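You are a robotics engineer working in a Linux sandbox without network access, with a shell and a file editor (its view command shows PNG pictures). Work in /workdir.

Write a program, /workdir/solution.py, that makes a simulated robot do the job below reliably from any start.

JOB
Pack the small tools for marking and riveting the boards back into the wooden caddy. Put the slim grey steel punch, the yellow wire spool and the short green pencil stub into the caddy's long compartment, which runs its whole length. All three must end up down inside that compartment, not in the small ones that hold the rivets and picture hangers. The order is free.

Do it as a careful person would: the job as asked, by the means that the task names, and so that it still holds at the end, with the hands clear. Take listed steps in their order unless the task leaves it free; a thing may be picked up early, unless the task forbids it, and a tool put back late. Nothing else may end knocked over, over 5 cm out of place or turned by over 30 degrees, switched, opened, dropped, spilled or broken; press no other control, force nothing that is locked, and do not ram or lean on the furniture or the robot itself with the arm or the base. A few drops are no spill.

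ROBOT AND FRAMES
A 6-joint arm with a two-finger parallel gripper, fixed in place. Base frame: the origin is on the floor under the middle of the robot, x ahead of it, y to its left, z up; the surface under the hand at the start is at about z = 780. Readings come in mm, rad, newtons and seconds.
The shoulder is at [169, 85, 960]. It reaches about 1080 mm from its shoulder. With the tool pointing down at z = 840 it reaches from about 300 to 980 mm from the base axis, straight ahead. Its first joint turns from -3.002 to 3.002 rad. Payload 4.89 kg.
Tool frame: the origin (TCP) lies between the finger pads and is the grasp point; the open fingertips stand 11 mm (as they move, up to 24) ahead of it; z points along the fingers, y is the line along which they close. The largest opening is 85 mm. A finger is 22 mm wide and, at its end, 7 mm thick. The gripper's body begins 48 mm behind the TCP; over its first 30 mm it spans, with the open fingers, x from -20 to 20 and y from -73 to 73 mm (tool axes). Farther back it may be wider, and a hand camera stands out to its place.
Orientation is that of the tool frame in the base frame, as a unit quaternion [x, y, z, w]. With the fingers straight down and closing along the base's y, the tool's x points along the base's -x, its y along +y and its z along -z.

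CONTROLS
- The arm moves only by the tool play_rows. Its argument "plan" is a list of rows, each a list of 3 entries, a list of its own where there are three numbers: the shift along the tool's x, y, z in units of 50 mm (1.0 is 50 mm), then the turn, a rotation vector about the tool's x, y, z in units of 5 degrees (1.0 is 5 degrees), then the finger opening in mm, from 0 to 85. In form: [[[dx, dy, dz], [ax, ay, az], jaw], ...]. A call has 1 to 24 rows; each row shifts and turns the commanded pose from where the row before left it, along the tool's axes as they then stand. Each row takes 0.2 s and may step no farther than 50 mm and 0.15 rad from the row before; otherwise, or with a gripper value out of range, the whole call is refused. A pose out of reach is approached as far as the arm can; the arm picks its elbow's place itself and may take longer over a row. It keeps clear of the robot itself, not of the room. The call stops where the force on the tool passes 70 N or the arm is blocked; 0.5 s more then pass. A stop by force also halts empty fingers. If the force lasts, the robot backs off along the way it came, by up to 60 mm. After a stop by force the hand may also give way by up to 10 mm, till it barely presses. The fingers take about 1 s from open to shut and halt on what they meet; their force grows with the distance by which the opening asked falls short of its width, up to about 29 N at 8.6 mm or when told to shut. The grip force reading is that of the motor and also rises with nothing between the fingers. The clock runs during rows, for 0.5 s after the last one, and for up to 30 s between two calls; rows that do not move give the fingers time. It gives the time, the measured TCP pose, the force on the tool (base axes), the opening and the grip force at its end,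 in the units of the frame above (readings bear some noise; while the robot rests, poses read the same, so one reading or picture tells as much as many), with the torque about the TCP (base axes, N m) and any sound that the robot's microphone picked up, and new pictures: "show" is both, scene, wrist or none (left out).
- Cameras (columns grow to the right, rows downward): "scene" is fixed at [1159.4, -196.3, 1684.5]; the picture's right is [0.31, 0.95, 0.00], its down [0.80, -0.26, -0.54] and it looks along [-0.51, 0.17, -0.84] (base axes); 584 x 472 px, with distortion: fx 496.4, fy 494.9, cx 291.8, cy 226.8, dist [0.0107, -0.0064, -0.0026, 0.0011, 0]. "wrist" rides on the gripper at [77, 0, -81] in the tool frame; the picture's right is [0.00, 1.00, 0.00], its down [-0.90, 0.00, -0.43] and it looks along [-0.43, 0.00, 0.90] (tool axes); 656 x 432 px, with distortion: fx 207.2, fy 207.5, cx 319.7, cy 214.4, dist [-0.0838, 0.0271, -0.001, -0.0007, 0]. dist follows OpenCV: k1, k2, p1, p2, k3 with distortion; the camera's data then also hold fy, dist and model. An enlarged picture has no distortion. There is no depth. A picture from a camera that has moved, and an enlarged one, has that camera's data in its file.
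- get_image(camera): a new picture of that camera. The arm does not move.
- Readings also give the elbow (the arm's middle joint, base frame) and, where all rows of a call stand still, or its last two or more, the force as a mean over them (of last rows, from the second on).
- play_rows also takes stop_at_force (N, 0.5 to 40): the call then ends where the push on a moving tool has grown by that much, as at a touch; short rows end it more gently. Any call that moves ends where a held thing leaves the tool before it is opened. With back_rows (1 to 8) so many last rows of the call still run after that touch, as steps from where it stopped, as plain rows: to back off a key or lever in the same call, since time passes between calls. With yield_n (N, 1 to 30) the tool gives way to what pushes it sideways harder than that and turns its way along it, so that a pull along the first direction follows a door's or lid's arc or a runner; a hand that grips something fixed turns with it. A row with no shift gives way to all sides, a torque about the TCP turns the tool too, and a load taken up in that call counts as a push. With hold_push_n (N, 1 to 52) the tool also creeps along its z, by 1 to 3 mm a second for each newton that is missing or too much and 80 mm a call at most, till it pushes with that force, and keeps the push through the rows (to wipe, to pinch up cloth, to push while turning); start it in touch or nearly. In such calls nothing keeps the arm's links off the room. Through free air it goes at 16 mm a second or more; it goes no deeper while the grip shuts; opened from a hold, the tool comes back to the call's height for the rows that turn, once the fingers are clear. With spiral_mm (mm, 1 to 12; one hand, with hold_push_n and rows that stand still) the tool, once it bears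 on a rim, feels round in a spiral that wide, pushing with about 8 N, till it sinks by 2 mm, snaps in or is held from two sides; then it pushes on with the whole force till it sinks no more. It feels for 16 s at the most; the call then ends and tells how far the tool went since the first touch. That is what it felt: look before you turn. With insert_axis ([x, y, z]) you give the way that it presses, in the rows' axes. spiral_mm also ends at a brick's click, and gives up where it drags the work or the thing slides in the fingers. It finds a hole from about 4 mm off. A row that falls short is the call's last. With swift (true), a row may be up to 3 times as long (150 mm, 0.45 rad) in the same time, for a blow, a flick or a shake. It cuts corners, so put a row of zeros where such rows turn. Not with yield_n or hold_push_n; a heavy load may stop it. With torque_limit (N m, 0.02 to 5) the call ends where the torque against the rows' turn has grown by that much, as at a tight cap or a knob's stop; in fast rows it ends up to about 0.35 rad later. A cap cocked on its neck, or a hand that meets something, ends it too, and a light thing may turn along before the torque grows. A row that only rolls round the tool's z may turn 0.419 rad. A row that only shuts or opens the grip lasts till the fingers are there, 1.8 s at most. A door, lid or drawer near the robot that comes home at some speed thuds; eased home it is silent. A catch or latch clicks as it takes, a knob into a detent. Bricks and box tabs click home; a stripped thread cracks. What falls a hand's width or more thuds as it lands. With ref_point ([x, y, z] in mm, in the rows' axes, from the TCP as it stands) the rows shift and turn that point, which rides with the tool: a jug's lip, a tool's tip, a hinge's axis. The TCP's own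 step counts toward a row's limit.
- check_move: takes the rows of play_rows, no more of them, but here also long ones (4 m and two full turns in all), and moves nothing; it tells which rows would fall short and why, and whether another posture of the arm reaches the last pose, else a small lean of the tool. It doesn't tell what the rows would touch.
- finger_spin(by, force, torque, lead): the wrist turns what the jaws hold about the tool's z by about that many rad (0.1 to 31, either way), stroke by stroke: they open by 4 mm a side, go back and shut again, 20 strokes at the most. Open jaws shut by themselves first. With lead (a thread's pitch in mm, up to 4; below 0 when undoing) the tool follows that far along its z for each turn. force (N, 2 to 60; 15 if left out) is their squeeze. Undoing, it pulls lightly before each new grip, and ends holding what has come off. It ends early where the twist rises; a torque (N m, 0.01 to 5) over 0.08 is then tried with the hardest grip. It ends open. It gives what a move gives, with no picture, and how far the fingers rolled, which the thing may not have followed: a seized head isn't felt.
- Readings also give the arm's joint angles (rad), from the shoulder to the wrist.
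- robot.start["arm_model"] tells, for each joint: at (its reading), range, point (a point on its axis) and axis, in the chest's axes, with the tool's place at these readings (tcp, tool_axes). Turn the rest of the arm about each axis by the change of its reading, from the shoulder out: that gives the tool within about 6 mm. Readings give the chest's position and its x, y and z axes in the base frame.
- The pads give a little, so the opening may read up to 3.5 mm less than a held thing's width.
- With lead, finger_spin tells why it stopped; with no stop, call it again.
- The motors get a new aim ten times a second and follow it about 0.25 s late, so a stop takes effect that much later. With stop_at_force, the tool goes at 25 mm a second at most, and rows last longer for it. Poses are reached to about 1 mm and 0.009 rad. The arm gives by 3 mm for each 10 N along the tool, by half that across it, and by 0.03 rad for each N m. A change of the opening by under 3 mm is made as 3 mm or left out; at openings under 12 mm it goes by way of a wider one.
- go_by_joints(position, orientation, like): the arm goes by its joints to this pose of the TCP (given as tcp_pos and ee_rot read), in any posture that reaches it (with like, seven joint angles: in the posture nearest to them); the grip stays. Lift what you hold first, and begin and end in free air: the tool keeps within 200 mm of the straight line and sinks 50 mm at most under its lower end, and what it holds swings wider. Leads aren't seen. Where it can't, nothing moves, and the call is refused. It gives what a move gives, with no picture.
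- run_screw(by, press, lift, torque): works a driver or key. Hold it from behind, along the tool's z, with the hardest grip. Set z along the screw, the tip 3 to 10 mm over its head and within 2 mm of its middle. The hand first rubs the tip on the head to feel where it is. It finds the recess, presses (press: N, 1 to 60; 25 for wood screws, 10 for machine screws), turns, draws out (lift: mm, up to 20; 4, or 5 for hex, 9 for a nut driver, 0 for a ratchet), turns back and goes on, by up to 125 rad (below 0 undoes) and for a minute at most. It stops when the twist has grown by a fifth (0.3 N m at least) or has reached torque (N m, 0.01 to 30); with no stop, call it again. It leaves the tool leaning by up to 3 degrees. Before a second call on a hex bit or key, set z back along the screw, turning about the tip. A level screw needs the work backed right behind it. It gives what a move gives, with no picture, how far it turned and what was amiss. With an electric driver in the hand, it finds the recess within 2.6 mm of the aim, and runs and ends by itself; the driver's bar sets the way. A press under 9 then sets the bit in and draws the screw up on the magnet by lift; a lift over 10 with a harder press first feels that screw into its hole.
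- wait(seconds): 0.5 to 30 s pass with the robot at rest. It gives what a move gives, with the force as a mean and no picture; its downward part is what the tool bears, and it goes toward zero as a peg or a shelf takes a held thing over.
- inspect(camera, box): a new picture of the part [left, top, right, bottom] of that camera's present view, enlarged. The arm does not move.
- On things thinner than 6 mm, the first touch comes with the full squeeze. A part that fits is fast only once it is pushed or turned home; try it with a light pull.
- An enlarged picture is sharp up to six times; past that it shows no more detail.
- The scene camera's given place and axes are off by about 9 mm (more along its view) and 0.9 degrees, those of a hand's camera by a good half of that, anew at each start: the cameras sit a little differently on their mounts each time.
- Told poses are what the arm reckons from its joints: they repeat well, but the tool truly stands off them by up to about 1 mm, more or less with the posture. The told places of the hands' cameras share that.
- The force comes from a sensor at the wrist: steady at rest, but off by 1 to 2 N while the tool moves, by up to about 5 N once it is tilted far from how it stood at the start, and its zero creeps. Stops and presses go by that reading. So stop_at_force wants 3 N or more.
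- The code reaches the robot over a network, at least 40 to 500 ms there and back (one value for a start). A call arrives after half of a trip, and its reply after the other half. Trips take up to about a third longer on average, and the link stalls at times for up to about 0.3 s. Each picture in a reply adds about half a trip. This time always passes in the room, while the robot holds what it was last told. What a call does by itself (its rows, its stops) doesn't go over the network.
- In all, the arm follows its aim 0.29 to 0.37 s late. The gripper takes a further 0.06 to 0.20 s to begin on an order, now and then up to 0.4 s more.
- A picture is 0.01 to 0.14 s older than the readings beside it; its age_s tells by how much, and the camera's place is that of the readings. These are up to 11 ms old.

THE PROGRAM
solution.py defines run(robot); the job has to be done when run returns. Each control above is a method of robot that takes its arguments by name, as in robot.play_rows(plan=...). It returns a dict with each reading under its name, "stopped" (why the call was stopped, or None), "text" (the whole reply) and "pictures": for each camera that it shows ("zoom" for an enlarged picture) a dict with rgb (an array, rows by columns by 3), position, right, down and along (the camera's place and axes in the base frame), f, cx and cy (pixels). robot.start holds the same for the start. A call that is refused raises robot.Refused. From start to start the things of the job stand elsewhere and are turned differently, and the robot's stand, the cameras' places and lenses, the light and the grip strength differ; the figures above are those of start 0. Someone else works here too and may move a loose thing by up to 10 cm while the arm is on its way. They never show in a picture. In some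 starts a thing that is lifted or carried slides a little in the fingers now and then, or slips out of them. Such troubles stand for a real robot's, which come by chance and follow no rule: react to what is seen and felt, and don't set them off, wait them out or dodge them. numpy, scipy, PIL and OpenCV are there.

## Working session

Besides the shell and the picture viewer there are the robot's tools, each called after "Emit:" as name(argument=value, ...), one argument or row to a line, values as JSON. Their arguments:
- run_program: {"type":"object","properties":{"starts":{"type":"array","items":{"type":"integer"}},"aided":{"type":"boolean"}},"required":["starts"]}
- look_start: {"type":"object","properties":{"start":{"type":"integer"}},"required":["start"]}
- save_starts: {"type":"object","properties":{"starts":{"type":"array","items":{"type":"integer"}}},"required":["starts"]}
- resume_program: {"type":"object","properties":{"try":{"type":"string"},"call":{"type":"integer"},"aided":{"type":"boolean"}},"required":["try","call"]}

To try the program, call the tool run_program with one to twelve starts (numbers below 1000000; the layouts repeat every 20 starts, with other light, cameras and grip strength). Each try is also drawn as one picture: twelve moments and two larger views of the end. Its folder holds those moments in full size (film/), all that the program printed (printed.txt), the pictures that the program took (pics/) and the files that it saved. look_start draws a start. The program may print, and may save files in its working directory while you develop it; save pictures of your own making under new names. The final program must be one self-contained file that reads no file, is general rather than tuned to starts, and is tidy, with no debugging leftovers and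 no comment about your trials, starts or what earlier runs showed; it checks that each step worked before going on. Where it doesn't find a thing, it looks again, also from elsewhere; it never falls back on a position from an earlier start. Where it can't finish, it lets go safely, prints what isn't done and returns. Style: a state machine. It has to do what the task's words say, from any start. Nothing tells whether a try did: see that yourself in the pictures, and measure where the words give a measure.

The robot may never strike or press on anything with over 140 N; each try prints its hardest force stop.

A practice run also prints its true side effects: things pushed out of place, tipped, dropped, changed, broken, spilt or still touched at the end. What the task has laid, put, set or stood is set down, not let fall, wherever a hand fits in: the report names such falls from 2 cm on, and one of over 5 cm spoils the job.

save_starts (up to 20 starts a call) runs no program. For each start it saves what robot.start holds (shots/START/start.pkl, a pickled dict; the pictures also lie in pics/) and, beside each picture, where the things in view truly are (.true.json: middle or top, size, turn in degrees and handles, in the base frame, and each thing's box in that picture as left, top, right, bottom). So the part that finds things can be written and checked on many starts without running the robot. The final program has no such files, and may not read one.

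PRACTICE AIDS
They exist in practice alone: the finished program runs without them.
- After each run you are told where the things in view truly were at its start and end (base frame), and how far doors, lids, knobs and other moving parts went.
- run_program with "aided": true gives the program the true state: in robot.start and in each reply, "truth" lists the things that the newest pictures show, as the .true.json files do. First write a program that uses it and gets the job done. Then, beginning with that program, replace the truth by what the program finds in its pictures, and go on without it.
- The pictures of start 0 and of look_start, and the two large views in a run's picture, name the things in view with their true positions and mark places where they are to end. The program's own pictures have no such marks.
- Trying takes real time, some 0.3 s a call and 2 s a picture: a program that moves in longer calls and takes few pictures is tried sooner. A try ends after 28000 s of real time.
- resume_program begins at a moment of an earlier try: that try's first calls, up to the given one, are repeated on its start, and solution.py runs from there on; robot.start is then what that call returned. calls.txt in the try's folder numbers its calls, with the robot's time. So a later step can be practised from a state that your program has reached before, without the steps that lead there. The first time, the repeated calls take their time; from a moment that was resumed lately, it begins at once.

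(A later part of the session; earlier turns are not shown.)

Emit:
run_program(
  starts=[200,201,202,203],
  aided=true,
)

```text
start 200: the program ran to its end; ended at 228 s after 96 calls; force stops 0; side effects: none; picture: runs/014_start200/film.png
truly, at the start (base frame, mm): nail punch middle [676.0, 354.0, 785.0], turned -117.0 degrees; caddy tool compartment top [849.0, -216.0, 787.0], turned -66.0 degrees; wire spool middle [553.0, 23.0, 788.0], turned -115.0 degrees; pencil stub middle [581.0, -100.0, 783.0], turned -90.0 degrees; hammer middle [613.0, 155.0, 792.0], turned -171.0 degrees; picture hanger middle [663.0, 257.0, 781.0], turned -150.0 degrees; screwdriver middle [819.0, -10.0, 789.0], turned -31.0 degrees; work board middle [842.0, 235.0, 789.0], turned -89.0 degrees
truly, at the end (base frame, mm): nail punch middle [822.0, -233.0, 792.0], turned -115.0 degrees; caddy tool compartment top [849.0, -216.0, 787.0], turned -66.0 degrees; wire spool middle [882.0, -201.0, 795.0], turned 145.0 degrees; pencil stub middle [802.0, -218.0, 791.0], turned -25.0 degrees; wooden caddy middle [830.0, -173.0, 812.0], turned -66.0 degrees; picture hanger ring middle [854.0, -123.0, 801.0], turned to 29.5 degrees (shut 0.0, open 100.0); picture hanger middle [854.0, -130.0, 796.0], turned -106.0 degrees; picture hanger middle [850.0, -136.0, 794.0], turned 161.0 degrees; picture hanger middle [854.0, -122.0, 796.0], turned 166.0 degrees; picture hanger ring middle [856.0, -107.0, 800.0], turned to 26.6 degrees (shut 0.0, open 100.0); picture hanger ring middle [839.0, -125.0, 794.0], turned to 6.0 degrees (shut 0.0, open 100.0); picture hanger ring middle [848.0, -132.0, 794.0], turned to -7.5 degrees (shut 0.0, open 100.0); picture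 hanger ring middle [853.0, -110.0, 797.0], turned to 19.0 degrees (shut 0.0, open 100.0); split rivet middle [772.0, -148.0, 794.0], turned 147.0 degrees; picture hanger middle [835.0, -122.0, 792.0], turned -125.0 degrees; picture hanger middle [856.0, -123.0, 793.0], turned 156.0 degrees
truly, parts that move: picture hanger ring turns from 0 (shut) to 100 (open) degrees: -2.9 at the start, -2.9 to 26.7 on the way, 26.5 at the end; picture hanger ring turns from 0 (shut) to 100 (open) degrees: -2.9 at the start, -2.9 to -2.9 on the way, -2.9 at the end; picture hanger ring turns from 0 (shut) to 100 (open) degrees: 26.7 at the start, 26.5 to 26.7 on the way, 26.6 at the end; picture hanger ring turns from 0 (shut) to 100 (open) degrees: 29.5 at the start, 29.5 to 29.6 on the way, 29.5 at the end; picture hanger ring turns from 0 (shut) to 100 (open) degrees: 5.9 at the start, 5.9 to 5.9 on the way, 5.9 at the end; picture hanger ring turns from 0 (shut) to 100 (open) degrees: -7.6 at the start, -7.6 to -7.5 on the way, -7.5 at the end; picture hanger ring turns from 0 (shut) to 100 (open) degrees: 26.6 at the start, 26.6 to 26.6 on the way, 26.6 at the end; phone wake key slides from 0 (shut) to 1 (open) mm: -0 at the start, -0 to -0 on the way, -0 at the end
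Done: the punch, the spool and the pencil are in the long compartment.
surv[0.83 0.99 0.97] insp[0.59:0]
punch appr[0.84@677,355] low(0.79,0.09,0.19) desc[0.84@677,355] grip[9.4/27] hover(0.59,3.42,0.98) carr[z940] down(0.21,3.85,1.85) lowe insp[0.56:1]
spool appr[0.98@553,22] low(0.98,0.16,0.56) desc[0.99@554,23] grip[40.6/59] hover(0.44,1.11,9.36) carr[z902] down(0.37,3.75,9.54) lowe insp[0.54:2]
pencil appr[0.98@582,-100] low(0.94,0.79,0.30) desc[0.98@583,-100] grip[7.0/25] hover(0.60,0.78,10.04) carr[z883] down(0.46,2.44,10.32) lowe insp[0.52:3]
pencil fini t=228

start 201: the program ran to its end; ended at 249 s after 95 calls; force stops 0; side effects: none; picture: runs/014_start201/film.png
truly, at the start (base frame, mm): nail punch middle [549.0, 330.0, 785.0], turned 38.0 degrees; caddy tool compartment top [849.0, -266.0, 787.0], turned -66.0 degrees; wire spool middle [652.0, -47.0, 788.0], turned 178.0 degrees; pencil stub middle [581.0, -150.0, 783.0], turned -90.0 degrees; framed panel middle [38.0, -487.0, 985.0], turned -90.0 degrees; foam board middle [13.0, -528.0, 1036.0], turned -90.0 degrees; foam board middle [12.0, -534.0, 1036.0], turned -90.0 degrees; foam board middle [13.0, -539.0, 1036.0], turned -90.0 degrees; foam board middle [11.0, -546.0, 1036.0], turned -90.0 degrees; foam board middle [13.0, -554.0, 1036.0], turned -90.0 degrees; foam board middle [12.0, -561.0, 1036.0], turned -90.0 degrees; foam board middle [12.0, -569.0, 1036.0], turned -90.0 degrees; foam board middle [14.0, -576.0, 1036.0], turned -90.0 degrees; foam board middle [15.0, -584.0, 1036.0], turned -90.0 degrees; foam board middle [15.0, -589.0, 1036.0], turned -90.0 degrees; foam board middle [17.0, -597.0, 1036.0], turned -90.0 degrees
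truly, at the end (base frame, mm): nail punch middle [823.0, -276.0, 792.0], turned 66.0 degrees; caddy tool compartment top [849.0, -266.0, 787.0], turned -66.0 degrees; wire spool middle [884.0, -258.0, 795.0], turned 171.0 degrees; pencil stub middle [811.0, -273.0, 791.0], turned -22.0 degrees; wooden caddy middle [830.0, -223.0, 812.0], turned -66.0 degrees; picture hanger ring middle [854.0, -173.0, 801.0], turned to 29.6 degrees (shut 0.0, open 100.0); picture hanger middle [854.0, -180.0, 796.0], turned -106.0 degrees; picture hanger middle [850.0, -186.0, 794.0], turned 161.0 degrees; picture hanger middle [854.0, -172.0, 796.0], turned 166.0 degrees; picture hanger ring middle [856.0, -157.0, 800.0], turned to 26.5 degrees (shut 0.0, open 100.0); picture hanger ring middle [839.0, -175.0, 794.0], turned to 5.9 degrees (shut 0.0, open 100.0); picture hanger ring middle [848.0, -182.0, 794.0], turned to -7.6 degrees (shut 0.0, open 100.0); picture hanger ring middle [853.0, -160.0, 797.0], turned to 19.0 degrees (shut 0.0, open 100.0); split rivet middle [772.0, -198.0, 794.0], turned 147.0 degrees; picture hanger middle [835.0, -172.0, 792.0], turned -125.0 degrees; picture hanger middle [856.0, -173.0, 793.0], turned 156.0 degrees
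truly, parts that move: picture hanger ring turns from 0 (shut) to 100 (open) degrees: 29.5 at the start, 29.5 to 29.6 on the way, 29.6 at the end; picture hanger ring turns from 0 (shut) to 100 (open) degrees: 26.7 at the start, 26.5 to 26.7 on the way, 26.5 at the end; picture hanger ring turns from 0 (shut) to 100 (open) degrees: 26.6 at the start, 26.6 to 26.6 on the way, 26.6 at the end; picture hanger ring turns from 0 (shut) to 100 (open) degrees: 5.9 at the start, 5.9 to 5.9 on the way, 5.9 at the end; picture hanger ring turns from 0 (shut) to 100 (open) degrees: -7.6 at the start, -7.6 to -7.6 on the way, -7.6 at the end; picture hanger ring turns from 0 (shut) to 100 (open) degrees: -2.9 at the start, -2.9 to 29.5 on the way, 29.5 at the end; picture hanger ring turns from 0 (shut) to 100 (open) degrees: -2.9 at the start, -2.9 to -2.9 on the way, -2.9 at the end; picture hanger ring turns from 0 (shut) to 100 (open) degrees: 18.8 at the start, 18.8 to 18.8 on the way, 18.8 at the end
Done: the punch, the spool and the pencil are in the long compartment.
surv[0.90 0.99 0.97] insp[0.60:0]
punch appr[0.95@548,329] low(0.89,0.51,0.29) desc[0.95@548,329] grip[9.3/27] hover(0.56,3.43,2.32) carr[z940] down(0.24,3.87,2.35) lowe insp[0.56:1]
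spool appr[0.99@652,-47] low(0.98,0.14,0.26) desc[1.00@652,-47] grip[40.9/59] hover(0.64,1.32,5.86) carr[z883] down(0.55,1.95,4.90) lowe insp[0.55:2]
pencil appr[0.98@582,-150] low(0.94,0.44,0.10) desc[0.98@583,-150] grip[7.1/25] hover(0.61,1.74,10.45) carr[z883] down(0.51,1.90,11.09) lowe insp[0.53:3]
pencil fini t=248

start 202: the program ran to its end; ended at 346 s after 166 calls; force stops 0; side effects: none; picture: runs/014_start202/film.png
truly, at the start (base frame, mm): nail punch middle [628.0, 483.0, 785.0], turned 84.0 degrees; caddy tool compartment top [899.0, -216.0, 787.0], turned -66.0 degrees; wire spool middle [685.0, -30.0, 788.0], turned 3.0 degrees; pencil stub middle [631.0, -100.0, 783.0], turned -90.0 degrees; framed panel middle [88.0, -437.0, 985.0], turned -90.0 degrees
truly, at the end (base frame, mm): nail punch middle [887.0, -242.0, 792.0], turned 5.0 degrees; caddy tool compartment top [899.0, -216.0, 787.0], turned -66.0 degrees; wire spool middle [932.0, -217.0, 795.0], turned -104.0 degrees; pencil stub middle [870.0, -216.0, 791.0], turned -50.0 degrees; wooden caddy middle [880.0, -173.0, 812.0], turned -66.0 degrees; picture hanger ring middle [904.0, -123.0, 801.0], turned to 29.5 degrees (shut 0.0, open 100.0); picture hanger middle [904.0, -130.0, 796.0], turned -106.0 degrees; picture hanger middle [900.0, -136.0, 794.0], turned 161.0 degrees; picture hanger middle [904.0, -122.0, 796.0], turned 166.0 degrees; picture hanger ring middle [906.0, -107.0, 800.0], turned to 26.6 degrees (shut 0.0, open 100.0); picture hanger ring middle [889.0, -125.0, 794.0], turned to 6.0 degrees (shut 0.0, open 100.0); picture hanger ring middle [898.0, -132.0, 794.0], turned to -7.5 degrees (shut 0.0, open 100.0); picture hanger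 ring middle [903.0, -110.0, 797.0], turned to 19.0 degrees (shut 0.0, open 100.0); split rivet middle [822.0, -148.0, 794.0], turned 147.0 degrees; picture hanger middle [885.0, -122.0, 792.0], turned -125.0 degrees; picture hanger middle [906.0, -123.0, 793.0], turned 156.0 degrees
truly, parts that move: picture hanger ring turns from 0 (shut) to 100 (open) degrees: 29.5 at the start, -2.9 to 29.6 on the way, 29.5 at the end; picture hanger ring turns from 0 (shut) to 100 (open) degrees: 29.5 at the start, 29.5 to 29.6 on the way, 29.5 at the end; picture hanger ring turns from 0 (shut) to 100 (open) degrees: -2.9 at the start, -2.9 to -2.9 on the way, -2.9 at the end; phone wake key slides from 0 (shut) to 1 (open) mm: -0 at the start, -0 to -0 on the way, -0 at the end; picture hanger ring turns from 0 (shut) to 100 (open) degrees: 26.7 at the start, 26.5 to 26.7 on the way, 26.6 at the end; picture hanger ring turns from 0 (shut) to 100 (open) degrees: 5.9 at the start, 5.9 to 6 on the way, 6 at the end; picture hanger ring turns from 0 (shut) to 100 (open) degrees: -7.6 at the start, -7.6 to -7.5 on the way, -7.5 at the end; picture hanger ring turns from 0 (shut) to 100 (open) degrees: 18.8 at the start, 18.8 to 18.8 on the way, 18.8 at the end
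Done: the punch, the spool and the pencil are in the long compartment.
surv[0.90 0.99 0.98] insp[0.60:0]
punch appr[0.91@628,483] low(0.83,0.51,-0.01) desc[0.90@627,483] grip[9.1/27] DROP[([654,80,785],30,84)] reco insp[0.57:0]
punch sear[0.90@654,80] appr[0.92@653,80] low(0.86,0.49,0.09) desc[0.92@654,80] grip[9.1/27] hover(0.34,1.31,2.53) carr[z883] down(0.25,2.76,2.09) lowe insp[0.54:1]
spool appr[0.99@685,-30] low(0.97,0.07,-0.04) desc[0.99@685,-30] grip[40.9/59] DROP[([615,55,788],-11,180)] reco insp[0.56:1]
spool sear[0.98@615,55] appr[0.98@615,55] low(0.98,0.27,0.36) desc[1.00@615,55] grip[40.9/59] hover(0.51,2.36,11.94) carr[z883] down(0.47,2.64,12.91) lowe insp[0.53:2]
pencil appr[0.98@631,-100] low(0.95,0.66,-0.20) desc[0.98@633,-100] grip[7.3/25] DROP[([644,110,784],168,90)] reco insp[0.53:2]
pencil sear[0.97@644,111] appr[0.96@644,112] low(0.93,0.33,0.00) desc[0.95@644,113] grip[6.3/25] hover(0.48,1.12,11.73) carr[z883] down(0.34,1.73,11.28) lowe insp[0.53:3]
pencil fini t=346

start 203: the program ran to its end; ended at 210 s after 95 calls; force stops 0; side effects: none; picture: runs/014_start203/film.png
truly, at the start (base frame, mm): nail punch middle [728.0, 485.0, 785.0], turned 62.0 degrees; caddy tool compartment top [899.0, -216.0, 787.0], turned -66.0 degrees; wire spool middle [605.0, 10.0, 788.0], turned -159.0 degrees; pencil stub middle [631.0, -100.0, 783.0], turned -90.0 degrees; hammer middle [663.0, 155.0, 792.0], turned -171.0 degrees; screwdriver middle [869.0, -10.0, 789.0], turned -31.0 degrees; picture hanger middle [713.0, 257.0, 781.0], turned -150.0 degrees
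truly, at the end (base frame, mm): nail punch middle [885.0, -241.0, 792.0], turned 6.0 degrees; caddy tool compartment top [899.0, -216.0, 787.0], turned -66.0 degrees; wire spool middle [932.0, -201.0, 795.0], turned -174.0 degrees; pencil stub middle [867.0, -212.0, 791.0], turned 126.0 degrees; wooden caddy middle [880.0, -173.0, 812.0], turned -66.0 degrees; picture hanger ring middle [904.0, -122.0, 801.0], turned to 29.6 degrees (shut 0.0, open 100.0); picture hanger middle [904.0, -130.0, 796.0], turned -106.0 degrees; picture hanger middle [900.0, -136.0, 794.0], turned 161.0 degrees; picture hanger ring middle [906.0, -107.0, 800.0], turned to 26.6 degrees (shut 0.0, open 100.0); picture hanger middle [904.0, -122.0, 796.0], turned 166.0 degrees; picture hanger ring middle [889.0, -124.0, 794.0], turned to 6.0 degrees (shut 0.0, open 100.0); picture hanger ring middle [898.0, -131.0, 794.0], turned to -7.6 degrees (shut 0.0, open 100.0); picture hanger ring middle [903.0, -110.0, 797.0], turned to 19.0 degrees (shut 0.0, open 100.0); split rivet middle [822.0, -148.0, 794.0], turned 147.0 degrees; picture hanger middle [885.0, -122.0, 792.0], turned -125.0 degrees; picture hanger middle [906.0, -122.0, 793.0], turned 156.0 degrees
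truly, parts that move: picture hanger ring turns from 0 (shut) to 100 (open) degrees: -2.9 at the start, -2.9 to 29.5 on the way, -2.9 at the end; picture hanger ring turns from 0 (shut) to 100 (open) degrees: 29.5 at the start, 29.5 to 29.6 on the way, 29.6 at the end; picture hanger ring turns from 0 (shut) to 100 (open) degrees: 5.9 at the start, 5.9 to 6 on the way, 6 at the end; picture hanger ring turns from 0 (shut) to 100 (open) degrees: 26.7 at the start, 26.7 to 26.7 on the way, 26.7 at the end; picture hanger ring turns from 0 (shut) to 100 (open) degrees: -7.6 at the start, -7.6 to -7.6 on the way, -7.6 at the end; picture hanger ring turns from 0 (shut) to 100 (open) degrees: 18.8 at the start, 18.8 to 18.8 on the way, 18.8 at the end; picture hanger ring turns from 0 (shut) to 100 (open) degrees: 26.5 at the start, 26.5 to 26.6 on the way, 26.6 at the end; picture hanger ring turns from 0 (shut) to 100 (open) degrees: 19 at the start, 19 to 19 on the way, 19 at the end
Done: the punch, the spool and the pencil are in the long compartment.
surv[0.88 0.99 0.98] insp[0.60:0]
punch appr[0.87@729,485] low(0.87,0.28,0.59) desc[0.88@729,485] grip[9.1/27] hover(0.38,2.12,1.77) carr[z940] down(0.26,2.94,1.44) lowe insp[0.56:1]
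spool appr[0.99@605,10] low(0.97,0.23,0.46) desc[1.00@605,10] grip[40.3/59] hover(0.61,1.80,12.44) carr[z928] down(0.54,2.62,11.91) lowe insp[0.54:2]
pencil appr[0.98@632,-100] low(0.94,0.65,0.40) desc[0.98@633,-100] grip[7.2/25] hover(0.47,1.56,6.48) carr[z883] down(0.33,2.98,5.45) lowe insp[0.53:3]
pencil fini t=210
```

```bash
cd /workdir && ls && cat build.sh && wc -l src/* dev/*.py && cat src/a_head.py src/b_arm.py
```

```text
build.sh
dev
pics
runs
shots
solution.py
src
start0
#!/bin/bash
cd /workdir; cat src/a_head.py src/b_arm.py src/c_view.py src/d1_things.py src/d2_caddy.py src/e_plan.py src/f_job.py "$@" > solution.py && python3 -c "import ast;ast.parse(open('solution.py').read())" && wc -l solution.py
   88 src/a_head.py
  164 src/b_arm.py
  156 src/c_view.py
  136 src/d1_things.py
  120 src/d2_caddy.py
  178 src/e_plan.py
  324 src/f_job.py
   32 dev/base.py
   58 dev/cal0.py
   68 dev/collect.py
   22 dev/drops.py
    1 dev/drops_head.py
   23 dev/exp1.py
   36 dev/lib.py
   11 dev/meas.py
   22 dev/meas2.py
   13 dev/mont.py
    9 dev/show.py
   12 dev/t1.py
    9 dev/t10.py
   13 dev/t11.py
   20 dev/t12.py
    4 dev/t13.py
   13 dev/t2.py
   18 dev/t3.py
   28 dev/t4.py
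   16 dev/t5.py
   34 dev/t6.py
    5 dev/t7.py
   21 dev/t8.py
   24 dev/t9.py
   30 dev/tplan.py
   37 dev/trace.py
   13 dev/vis0.py
 1758 total
"""Pack the punch, the wire spool and the pencil stub into the caddy's long compartment.

A state machine (class Job) surveys the bench with the hand camera, calibrates that
camera against the bench top, and then fetches the things one by one. Each is laid on
a free part of the compartment's floor, in a pose planned for the hand to fit in.
Lengths are in mm and angles in rad.
"""
from collections import Counter
from dataclasses import dataclass, replace
from enum import Enum

import cv2
import numpy as np
from scipy.optimize import least_squares, minimize
from scipy.spatial.transform import Rotation

BENCH_Z = 780.0         # the tiled top
TRAY_Z = 786.6          # the floor of the caddy
RIM, HANDLE = 45.0, 58.0            # heights over that floor
SCRAP = 13.0            # the height of loose bits of wood on that floor
HALF_WIDTH, HALF_LENGTH = 41.5, 75.0    # of the long compartment
TALL_Z = 905.0          # what is not seen to be low is taken to be this high
WOOD = 0.2              # the warmth above which a colour is no tile's
BLUE_TILE = (-0.17, 0.0)    # its warmth and greenness
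TRAVEL_Z = TALL_Z + 35  # of the TCP, clear of everything
HOVER_Z = TRAY_Z + HANDLE + 38      # of the TCP, with what it holds clear of the handle
UP = np.array([0.0, 0.0, 1.0])


@dataclass(frozen=True)
class Kind:
    """A thing to pack. Places along it count from its middle towards its point."""
    name: str
    length: float
    width: float
    height: float
    shoulder: float = 0.0   # where it begins to taper
    grip: float = 0.0       # where it is gripped

    @property
    def round(self):
        return self.length == self.width

    def radius(self, along):
        """Its half width at these places; negative beyond its ends."""
        end = self.length / 2
        if self.round:
            return np.sqrt(np.maximum(end ** 2 - along ** 2, 0)) - 2 * (np.abs(along) > end)
        neck = min(self.shoulder + 13, end - 3)
        return np.interp(along, [-end - 0.5, 0.5 - end, self.shoulder, neck, end - 3, end + 1],
                         [-1, self.width / 2, self.width / 2, 2, 1.5, -1])


PUNCH = Kind("punch", 90.0, 9.0, 9.0, shoulder=14.0, grip=-7.0)
SPOOL = Kind("spool", 41.0, 41.0, 16.0)
PENCIL = Kind("pencil", 64.0, 7.0, 7.0, shoulder=20.0)
KINDS = (PUNCH, SPOOL, PENCIL)


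def heading(angle):
    """The level unit vector(s) at that angle."""
    angle = np.asarray(angle, float)
    return np.stack([np.cos(angle), np.sin(angle), np.zeros_like(angle)], -1)


def spun(vectors, angle):
    """The vectors turned about the vertical."""
    return np.asarray(vectors, float) @ np.array([heading(angle), heading(angle + np.pi / 2), UP])


def ramp(values, low, high):
    return np.clip((values - low) / (high - low), 0, 1)


def wrap(angle, period=2 * np.pi):
    return (angle + period / 2) % period - period / 2


def disc(radius):
    reach = int(np.ceil(radius))
    rows, cols = np.mgrid[-reach:reach + 1, -reach:reach + 1]
    return (np.hypot(rows, cols) <= radius + 0.01).astype(np.uint8)


def blur(image, sigma):
    return cv2.GaussianBlur(image, (0, 0), sigma)


# --------------------------------------------------------------------------- the arm

DOWN = Rotation.from_quat([0, 1, 0, 0])
CAMERA_AHEAD = 77.0     # of the fingers, along the tool's x


def orientation(yaw, lean=0.0, pitch=0.0):
    """Fingers down, turned by yaw, then tilted about the tool's x (lean) and y (pitch)."""
    yaw, lean, pitch = np.broadcast_arrays(yaw, lean, pitch)
    zero = np.zeros_like(yaw, float)
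    return (Rotation.from_rotvec(np.stack([zero, zero, yaw], -1)) * DOWN
            * Rotation.from_rotvec(np.stack([lean, pitch, zero], -1)))


def tip_ahead(opening):
    """How far the fingertips stand ahead of the TCP."""
    return float(np.interp(opening, [0, 10, 25, 41, 55, 70, 85],
                           [24.2, 24.2, 23.8, 22.3, 19.8, 16.2, 11.0]))


def hand_outline(opening):
    """Points on the fingers, their links, the body and the camera, in the tool frame."""
    half, tip = opening / 2, tip_ahead(opening)
    elbow = 62.0 + 0.08 * opening
    # Edges of a finger: distance from the middle, height over the tip, half breadth.
    edge = [(half, 38, 11), (half, 0, 11), (half + 7, 0, 11), (half + 7, 6, 11), (half + 13, 6, 7),
            (half + 13, 22, 7), (half + 13, 38, 11), (half + 20, 40.5, 13),
            (half + 27, 42.5, 13.5), (half + 31, 47, 13.5)]
    edge += [(half + 31 + share * (elbow - half - 31), 47 + share * 41, 13.5)
             for share in (0.1, 0.2, 0.3, 0.45, 0.6, 0.8, 1.0)]
    points = [(across * breadth, side * out, tip - height)
              for out, height, breadth in edge for side in (-1, 1) for across in (-1, 0, 1)]
    points += [(x, y, -78) for x in (-54, 64, 80, 97) for y in (-20, 0, 20)]
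    return np.array(points, float)


class Halted(Exception):
    """A move through free air was stopped."""


class Arm:
    """Moves the tool between poses given as position, yaw, lean and pitch."""

    def __init__(self, robot):
        self.robot = robot
        self.reading = robot.start
        self.jaw = 85.0
        model = robot.start["arm_model"]
        joint = np.array(model["point"]) + robot.start["chest position"]
        sideways = np.array(model["axis"][1])

        def span(a, b):
            return np.linalg.norm(np.cross(joint[b] - joint[a], sideways))

        self.pivot = np.array([*joint[0, :2], joint[1, 2]])
        self.links = span(1, 3) + span(3, 4)
        tcp = np.array(model["tcp"]) + robot.start["chest position"]
        tool_z = np.array(model["tool_axes"][2])
        self.tool_length = (tcp - joint[5]) @ tool_z
        wrist = tcp - self.tool_length * tool_z
        self.wrist_link = np.linalg.norm(wrist - joint[5])
        self.offset = (wrist - self.pivot) @ sideways
        self.roll_range = model["range"][6][1] - 0.12

    @property
    def position(self):
        return np.array(self.reading["tcp_pos"], float)

    @property
    def rotation(self):
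        return Rotation.from_quat(self.reading["ee_rot"])

    @property
    def opening(self):
        return self.reading["gripper_width"]

    @property
    def angles(self):
        """Yaw, lean and pitch; the yaw is counted on from the wrist's middle position."""
        turn = self.rotation * DOWN.inv()
        yaw = self.wound(2 * np.arctan2(*turn.as_quat()[2:]), self.position)
        lean, pitch, _ = (orientation(yaw).inv() * self.rotation).as_rotvec()
        return np.array([yaw, lean, pitch])

    def azimuth(self, position):
        """The first joint's angle with the wrist over that position."""
        away = np.asarray(position, float)[..., :2] - self.pivot[:2]
        radius = np.maximum(np.linalg.norm(away, axis=-1), 200.0)
        return np.arctan2(away[..., 1], away[..., 0]) - np.arcsin(self.offset / radius)

    def wound(self, yaw, position):
        """The same yaw, within half a turn of the wrist's middle position."""
        middle = self.azimuth(position)
        return middle + wrap(yaw - middle)

    def overreach(self, position, yaw, tool_z=-UP):
        """By about how many mm poses exceed the reach or the wrist's range; 0 if they don't."""
        wrist = np.asarray(position, float) - self.tool_length * tool_z
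        away = wrist - self.pivot
        radial = np.sqrt(np.maximum(away[..., 0] ** 2 + away[..., 1] ** 2 - self.offset ** 2, 1))
        tilt = np.arctan2(np.sum(tool_z * heading(self.azimuth(wrist)), -1), -tool_z[..., 2])
        stretch = np.hypot(radial - self.wrist_link * np.cos(tilt),
                           away[..., 2] - self.wrist_link * np.sin(tilt))
        roll = np.abs(wrap(yaw - self.azimuth(wrist)))
        return (np.maximum(stretch - (self.links - 10), 0) + np.maximum(260 - stretch, 0)
                + 200 * np.maximum(roll - self.roll_range, 0))

    def move(self, position, angles=None, jaw=None, step=40.0, touch=None):
        """Goes along a straight line. Returns why it stopped short, or None."""
        self.jaw = self.jaw if jaw is None else float(jaw)
        start = np.r_[self.position, self.angles]
        goal = np.r_[position, start[3:] if angles is None else angles]
        goal[3] = self.wound(goal[3], goal[:3])
        travel = goal - start
        count = max(np.linalg.norm(travel[:3]) / step, np.abs(travel[3:]).sum() / 0.13)
        if touch:
            shares = np.linspace(0, 1, int(count) + 2)
        else:
            speed = np.ones(int(count) + 3)
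            speed[[0, -1]] = 1 / 3
            speed[[1, -2]] = 2 / 3
            shares = np.r_[0, np.cumsum(speed)] / speed.sum()
        poses = start + shares[:, None] * travel
        turns = orientation(*poses[:, 3:].T)
        shifts = turns[:-1].inv().apply(np.diff(poses[:, :3], axis=0)) / 50
        twists = (turns[:-1].inv() * turns[1:]).as_rotvec(degrees=True) / 5
        rows = [[s.tolist(), t.tolist(), self.jaw] for s, t in zip(shifts, twists)]
        options = {"stop_at_force": touch} if touch else {}
        for first in range(0, len(rows), 24):
            self.reading = self.robot.play_rows(plan=rows[first:first + 24], **options)
            if self.reading["stopped"]:
                return self.reading["stopped"]
        return None

    def go(self, position, angles=None, jaw=None):
        """A move through free air."""
        stop = self.move(position, angles, jaw)
        if stop:
            raise Halted(stop)

    def within_reach(self, position, yaw):
        """The position, lowered as far as the arm's reach requires."""
        position = np.array(position, float)
        while position[2] > HOVER_Z and self.overreach(position, yaw) > 0:
            position[2] -= 4
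        return position

    def rise(self, z):
        """Goes straight up to that height, or as near to it as the arm reaches."""
        goal = self.within_reach([*self.position[:2], z], self.angles[0])
        if goal[2] > self.position[2] + 3:
            self.go(goal)

    def travel(self, position, yaw, jaw=None):
        """Rises clear of the bench and goes to a pose with the fingers straight down."""
        self.rise(TRAVEL_Z)
        self.go(self.within_reach(position, yaw), [yaw, 0, 0], jaw)

    def grip(self, jaw):
        self.jaw = float(jaw)
        still = [[0, 0, 0], [0, 0, 0], self.jaw]
        self.reading = self.robot.play_rows(plan=[still] * 3)
```

```bash
cd /workdir && cat src/f_job.py
```

```text
# --------------------------------------------------------------------------- the job

# Where the camera looks down from: the point under it, the TCP's height and the hand's yaw.
SWEEP = [((600, 430), 1090, 0.0), ((720, 330), 1090, 0.0), ((590, 50), 1090, 0.0),
         ((760, -170), 1090, 0.0), ((790, -330), 1090, 1.6), ((600, -340), 1090, 0.0)]
SECOND_SWEEP = [((x, y), 1010, 1.4) for x, ys in ((470, (-400, -200, 0, 200, 400, 600)),
                                                  (760, (500, 300, 100, -100, -300))) for y in ys]
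CALIBRATION = [((-50, 0), 975, -1.4), ((-40, -20), 925, 0.0), ((-20, -40), 965, 1.4), ((20, -20), 925, 2.4)]
CALIBRATION_CENTRES = [(620, 0), (620, 300), (620, -120)]

SURE, LIKELY = 0.74, 0.55       # fits of a thing
CADDY_SURE, CADDY_LIKELY = 0.45, 0.3
TRIES = 12                      # of each step, for each thing


class State(Enum):
    SURVEY = "survey"
    FIND_CADDY = "find_caddy"
    INSPECT = "inspect"
    CHOOSE = "choose"
    SEARCH = "search"
    APPROACH = "approach"
    DESCEND = "descend"
    GRIP = "grip"
    CARRY = "carry"
    LOWER = "lower"
    RECOVER = "recover"
    FINISH = "finish"


class Job:
    """Each state is a method that does one step, checks it, and returns the next state."""

    def __init__(self, robot):
        self.refused = robot.Refused
        self.arm = Arm(robot)
        self.eye = Eye(robot, self.arm)
        self.terrain = Terrain()
        self.caddy = None
        self.relief = None          # of the caddy and what is in it
        self.leads = {}             # where each thing was last seen
        self.packed = set()         # the things seen in the long compartment
        self.abandoned = set()
        self.tries = Counter()
        self.kind = None            # the thing at hand
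        self.mistaken = []          # places that showed nothing at a close look
        self.bumps = []             # points at which the hand met something early
        self.grasp = self.hold = self.placing = self.picked_at = None

    def run(self):
        state = State.SURVEY
        while state:
            self.tries[state, self.kind] += 1
            if self.tries[state, self.kind] > TRIES:
                state = self.abandon(state)
            try:
                state = getattr(self, state.value)()
            except (Halted, self.refused) as trouble:
                print(f"{state.value} was interrupted: {trouble}")
                state = None if state is State.FINISH else State.RECOVER
        missing = [kind.name for kind in KINDS if kind not in self.packed]
        print("Not done: " + ", ".join(missing) + " not seen in the long compartment." if missing
              else "Done: the punch, the spool and the pencil are in the long compartment.")

    def abandon(self, state):
        """What follows when a step has failed too often."""
        if self.hold or state not in (State.SEARCH, State.APPROACH):
            return State.FINISH
        self.abandoned.add(self.kind)
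        return State.CHOOSE

    # ---- helpers

    @property
    def target(self):
        return self.leads[self.kind]

    def holding(self):
        return self.hold is not None and self.arm.opening > 0.35 * self.hold.kind.width

    def look(self, box=WIDE):
        return self.eye.look(box, self.hold.hull() if self.hold else None)

    def look_down(self, spot, z, yaw):
        """A view from over the spot, at the reachable yaw nearest to the one given."""
        yaws = yaw + np.linspace(-np.pi, np.pi, 37)
        positions = np.array([*spot[:2], z]) + CAMERA_AHEAD * heading(yaws)
        best = np.argmin(self.arm.overreach(positions, yaws) + np.abs(yaws - yaw))
        self.arm.travel(positions[best], yaws[best])
        return self.look()

    def wanted(self, sighting):
        return all(np.linalg.norm((sighting.foot - place)[:2]) > 20 for place in self.mistaken)

    def scan(self, view, kind):
        """What looks most like the thing in the whole of a view from above."""
        height, width = view.valid.shape
        centre = view.on_level(np.array([width, height]) / 2, BENCH_Z)
        return find_thing(view, kind, centre, 0.85 * (view.position[2] - BENCH_Z), self.wanted)

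    def surroundings(self, view=None):
        """The relief round the target, without the target, with small things that the view shows."""
        target = self.target
        relief = Relief(self.terrain, self.caddy, target.foot, 0.0)
        if view:
            top = view.overhead(target.foot, target.foot[2], relief.REACH)
            light = blur(top.tones[..., 0], 1)
            relief.raise_to(np.abs(light - blur(light, 8)) > 0.2, target.foot[2] + 4)
        own = target.covers(relief.cells, margin=6) & ~self.caddy.over(CADDY_BASE, relief.cells)
        relief.height[own] = target.foot[2]
        self.mark_bumps(relief)
        return relief

    def mark_bumps(self, relief):
        for point in self.bumps:
            relief.raise_to(np.linalg.norm((relief.cells - point)[..., :2], axis=-1) < 5, point[2] + 4)

    def note_bump(self):
        """Remembers that something is in the way under the fingertips."""
        across, ahead = self.arm.opening / 2 + 6, tip_ahead(self.arm.opening)
        self.bumps += list(self.arm.position + self.arm.rotation.apply([[0, across, ahead], [0, -across, ahead]]))

    # ---- states

    def survey(self):
        """Looks over the bench, calibrates the camera, and notes where everything is."""
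        sweep = SWEEP if self.arm.position[1] > 0 else SWEEP[::-1]
        views = [self.look_down(*pose) for pose in sweep]
        for centre in CALIBRATION_CENTRES:
            close = [self.look_down(np.add(centre, offset), z, yaw) for offset, z, yaw in CALIBRATION]
            mount = calibrate(views + close, centre)
            if mount is not None:
                break
        else:
            print("The hand camera could not be calibrated.")
            return State.FINISH
        self.eye.mount, self.eye.cast = mount, colour_cast(views + close)
        views = [self.eye.corrected(view) for view in views]
        for view in views:
            self.terrain.add(view)
        for kind in KINDS:
            self.leads[kind] = max((self.scan(view, kind) for view in views), key=lambda lead: lead.fit)
        self.caddy = max(map(find_caddy, views), key=lambda caddy: caddy.fit)
        return State.INSPECT if self.caddy.fit > CADDY_LIKELY else State.FIND_CADDY

    def find_caddy(self):
        """Looks for the caddy from high up: where it was, then all over the bench."""
        for pose in [(self.caddy.origin, 1060, self.caddy.yaw)] + SWEEP[::-1] + SECOND_SWEEP:
            caddy = find_caddy(self.look_down(*pose))
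            if caddy.fit > CADDY_SURE:
                self.caddy = caddy
                return State.INSPECT
        print("The caddy was not found.")
        return State.FINISH

    def inspect(self):
        """Looks straight into the long compartment: where it is, and what lies in it."""
        view = self.look_down(self.caddy.origin, 950, self.caddy.yaw + np.pi)
        caddy = find_caddy(view, 160)
        if caddy.fit < CADDY_LIKELY:
            return State.FIND_CADDY
        moved, self.caddy = caddy.shift_from(self.caddy) > 10, caddy
        if moved:
            return State.INSPECT
        if caddy.fit < CADDY_SURE:
            return State.FIND_CADDY
        self.terrain.add(view)
        floor = long_floor(view, caddy)
        self.relief = relief = Relief(self.terrain, caddy, caddy.origin, caddy.yaw)
        scraps = light_scraps(floor, relief.cells + (TRAY_Z + SCRAP) * UP)
        relief.raise_to(scraps, TRAY_Z + SCRAP)
        for kind in KINDS:
            seen = find_thing(floor, kind, caddy.origin, 65)
            if seen.fit > (0.3 if kind in self.packed else 0.45):
                self.packed.add(kind)
                relief.raise_to(seen.covers(relief.cells, slack=6), TRAY_Z + kind.height)
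            else:
                self.packed.discard(kind)
        return State.CARRY if self.hold else State.CHOOSE

    def choose(self):
        """Takes the next thing that is not in the compartment."""
        left = [kind for kind in KINDS if kind not in self.packed | self.abandoned]
        if not left:
            return State.FINISH
        if left[0] is not self.kind:
            self.kind, self.mistaken, self.bumps = left[0], [], []
        return State.APPROACH if self.target.fit > SURE else State.SEARCH

    def search(self):
        """Looks for the thing again: round its last place, then all over the bench."""
        last = self.target.foot
        rounds = [[(last, 1020, self.arm.azimuth(last) + turn) for turn in (0.0, 2.2)], SWEEP, SECOND_SWEEP]
        for poses in rounds[min(self.tries[State.SEARCH, self.kind] // 4, 2):]:
            best = Sighting(self.kind, last, 0.0)
            for pose in poses:
                best = max(best, self.scan(self.look_down(*pose), self.kind), key=lambda lead: lead.fit)
                if best.fit > SURE:
                    break
            if best.fit > (SURE if poses is rounds[0] else LIKELY):
                self.leads[self.kind] = best
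                return State.INSPECT if self.caddy.over(LONG_FLOOR, best.foot) else State.APPROACH
        print(f"The {self.kind.name} was not found.")
        self.abandoned.add(self.kind)
        return State.INSPECT

    def approach(self):
        """Goes over the thing and looks whether it is still there."""
        target = self.target
        grasp = plan_grasp(self.arm, self.surroundings(), target)
        position, yaw = grasp.pose(target)
        self.arm.travel([*position[:2], TRAVEL_Z], yaw, grasp.opening)
        view = self.look()
        self.terrain.add(view)
        seen = with_level(view, find_thing(view, self.kind, target.foot, 130, self.wanted))
        if seen.fit < (SURE + LIKELY) / 2 or (seen.fit < SURE and seen.shift_from(target) > 35):
            if target.fit < SURE:
                self.mistaken.append(target.foot)
            return State.SEARCH
        self.leads[self.kind] = seen
        if seen.shift_from(target) > 12:
            return State.APPROACH
        self.grasp = plan_grasp(self.arm, self.surroundings(view), seen)
        return State.DESCEND

    def descend(self):
        """Comes down in two steps, looking after each, till the fingertips touch beside the thing."""
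        arm, target = self.arm, self.target
        position, yaw = self.grasp.pose(target)
        arm.travel([*position[:2], TRAVEL_Z], yaw, self.grasp.opening)
        if arm.move(position + 50 * UP, [yaw, 0, 0], step=5, touch=6):
            self.note_bump()
            return State.APPROACH
        view = self.look(CLOSE)
        seen = with_level(view, find_thing(view, self.kind, target.foot, 40))
        if seen.fit < (SURE + LIKELY) / 2:
            return State.APPROACH
        if self.kind.round:
            seen.yaw = target.yaw
        self.leads[self.kind] = seen
        if seen.shift_from(target) > 8 or np.cos(seen.yaw - target.yaw) < 0:
            return State.APPROACH

        position, yaw = self.grasp.pose(seen)
        arm.go([*position[:2], arm.position[2]], [yaw, 0, 0])
        if not arm.move(position + (self.kind.height + 6) * UP, [yaw, 0, 0], step=4, touch=4):
            arm.move([*position[:2], BENCH_Z + tip_ahead(arm.opening) - 5], [yaw, 0, 0], step=2, touch=4)
        early = arm.position[2] - position[2]
        if early > (3 if len(self.bumps) < 4 else self.kind.height / 2 + 4):
            self.note_bump()
            return State.APPROACH
        view = self.look(LOW)
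        between = fit_thing(*top_view(view, self.kind, seen.foot, 20), seen, in_sight=0.3)
        DEBUG("low", between.fit, between.shift_from(seen), early)
        if between.fit < 0.35 or between.shift_from(seen) > 8:
            return State.APPROACH
        return State.GRIP

    def grip(self):
        """Shuts the fingers, and checks by their opening that they have the thing."""
        arm, kind, target = self.arm, self.kind, self.target
        arm.grip(0)
        if not -3.6 < arm.opening - kind.width < 1.5:
            arm.grip(self.grasp.opening)
            return State.APPROACH
        along, _, ahead = arm.rotation.inv().apply(target.foot + kind.height / 2 * UP - arm.position)
        self.hold = Hold(kind, np.array([along, 0, ahead]), -int(np.sign(np.cos(self.grasp.turn))))
        self.picked_at, self.bumps = (arm.position, arm.angles[0]), []
        return State.CARRY

    def carry(self):
        """Takes the thing over its place, and checks that it is still held and the caddy still there."""
        arm = self.arm
        self.mark_bumps(self.relief)
        self.placing = placing = plan_placing(arm, self.relief, self.hold)
        for waypoint in plan_route(self.terrain, self.caddy, arm.position, placing.position):
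            arm.rise(waypoint[2])
            arm.go(arm.within_reach(waypoint, placing.angles[0]), placing.angles)
            if not self.holding():
                return State.RECOVER
        if arm.move([*placing.position[:2], HOVER_Z], placing.angles, step=5, touch=6) or not self.holding():
            return State.RECOVER
        caddy = fit_caddy(self.look(LOW), self.caddy)
        DEBUG("hover", caddy.fit, caddy.shift_from(self.caddy), placing.fall)
        return State.LOWER if caddy.fit > CADDY_LIKELY and caddy.shift_from(self.caddy) < 6 else State.INSPECT

    def lower(self):
        """Lowers the thing till it is down or touches, lets go, and draws the hand out."""
        arm, placing = self.arm, self.placing
        arm.move(placing.position, placing.angles, step=3, touch=4)
        fall = placing.fall + arm.position[2] - placing.position[2]
        caddy = fit_caddy(self.look(LOW), self.caddy)
        DEBUG("down", caddy.fit, caddy.shift_from(self.caddy), fall)
        if self.holding() and fall > (19 if self.tries[State.LOWER, self.kind] < 4 else RIM - 12):
            self.note_bump()
            arm.rise(HOVER_Z)
            return State.INSPECT
        if self.holding():
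            arm.grip(self.hold.release)
        self.leads[self.kind], self.hold = Sighting(self.kind, self.caddy.origin, 0.0), None
        arm.rise(HOVER_Z)
        return State.INSPECT

    def recover(self):
        """After a stop or a slip: notes where a lost thing fell, and rises clear."""
        self.arm.grip(self.arm.jaw)
        if self.hold and not self.holding():
            self.leads[self.kind], self.hold = Sighting(self.kind, np.r_[self.arm.position[:2], BENCH_Z], 0.0), None
        self.arm.rise(TRAVEL_Z)
        return State.SURVEY if self.caddy is None else State.INSPECT

    def finish(self):
        """Sets down what is still held where it came from, and takes the hand away."""
        if self.holding():
            position, yaw = self.picked_at
            self.arm.travel([*position[:2], TRAVEL_Z], yaw)
            self.arm.move(position, step=3, touch=4)
            self.arm.grip(self.hold.release)
        self.hold = None
        self.arm.rise(TRAVEL_Z + 60)


def run(robot):
    Job(robot).run()
```

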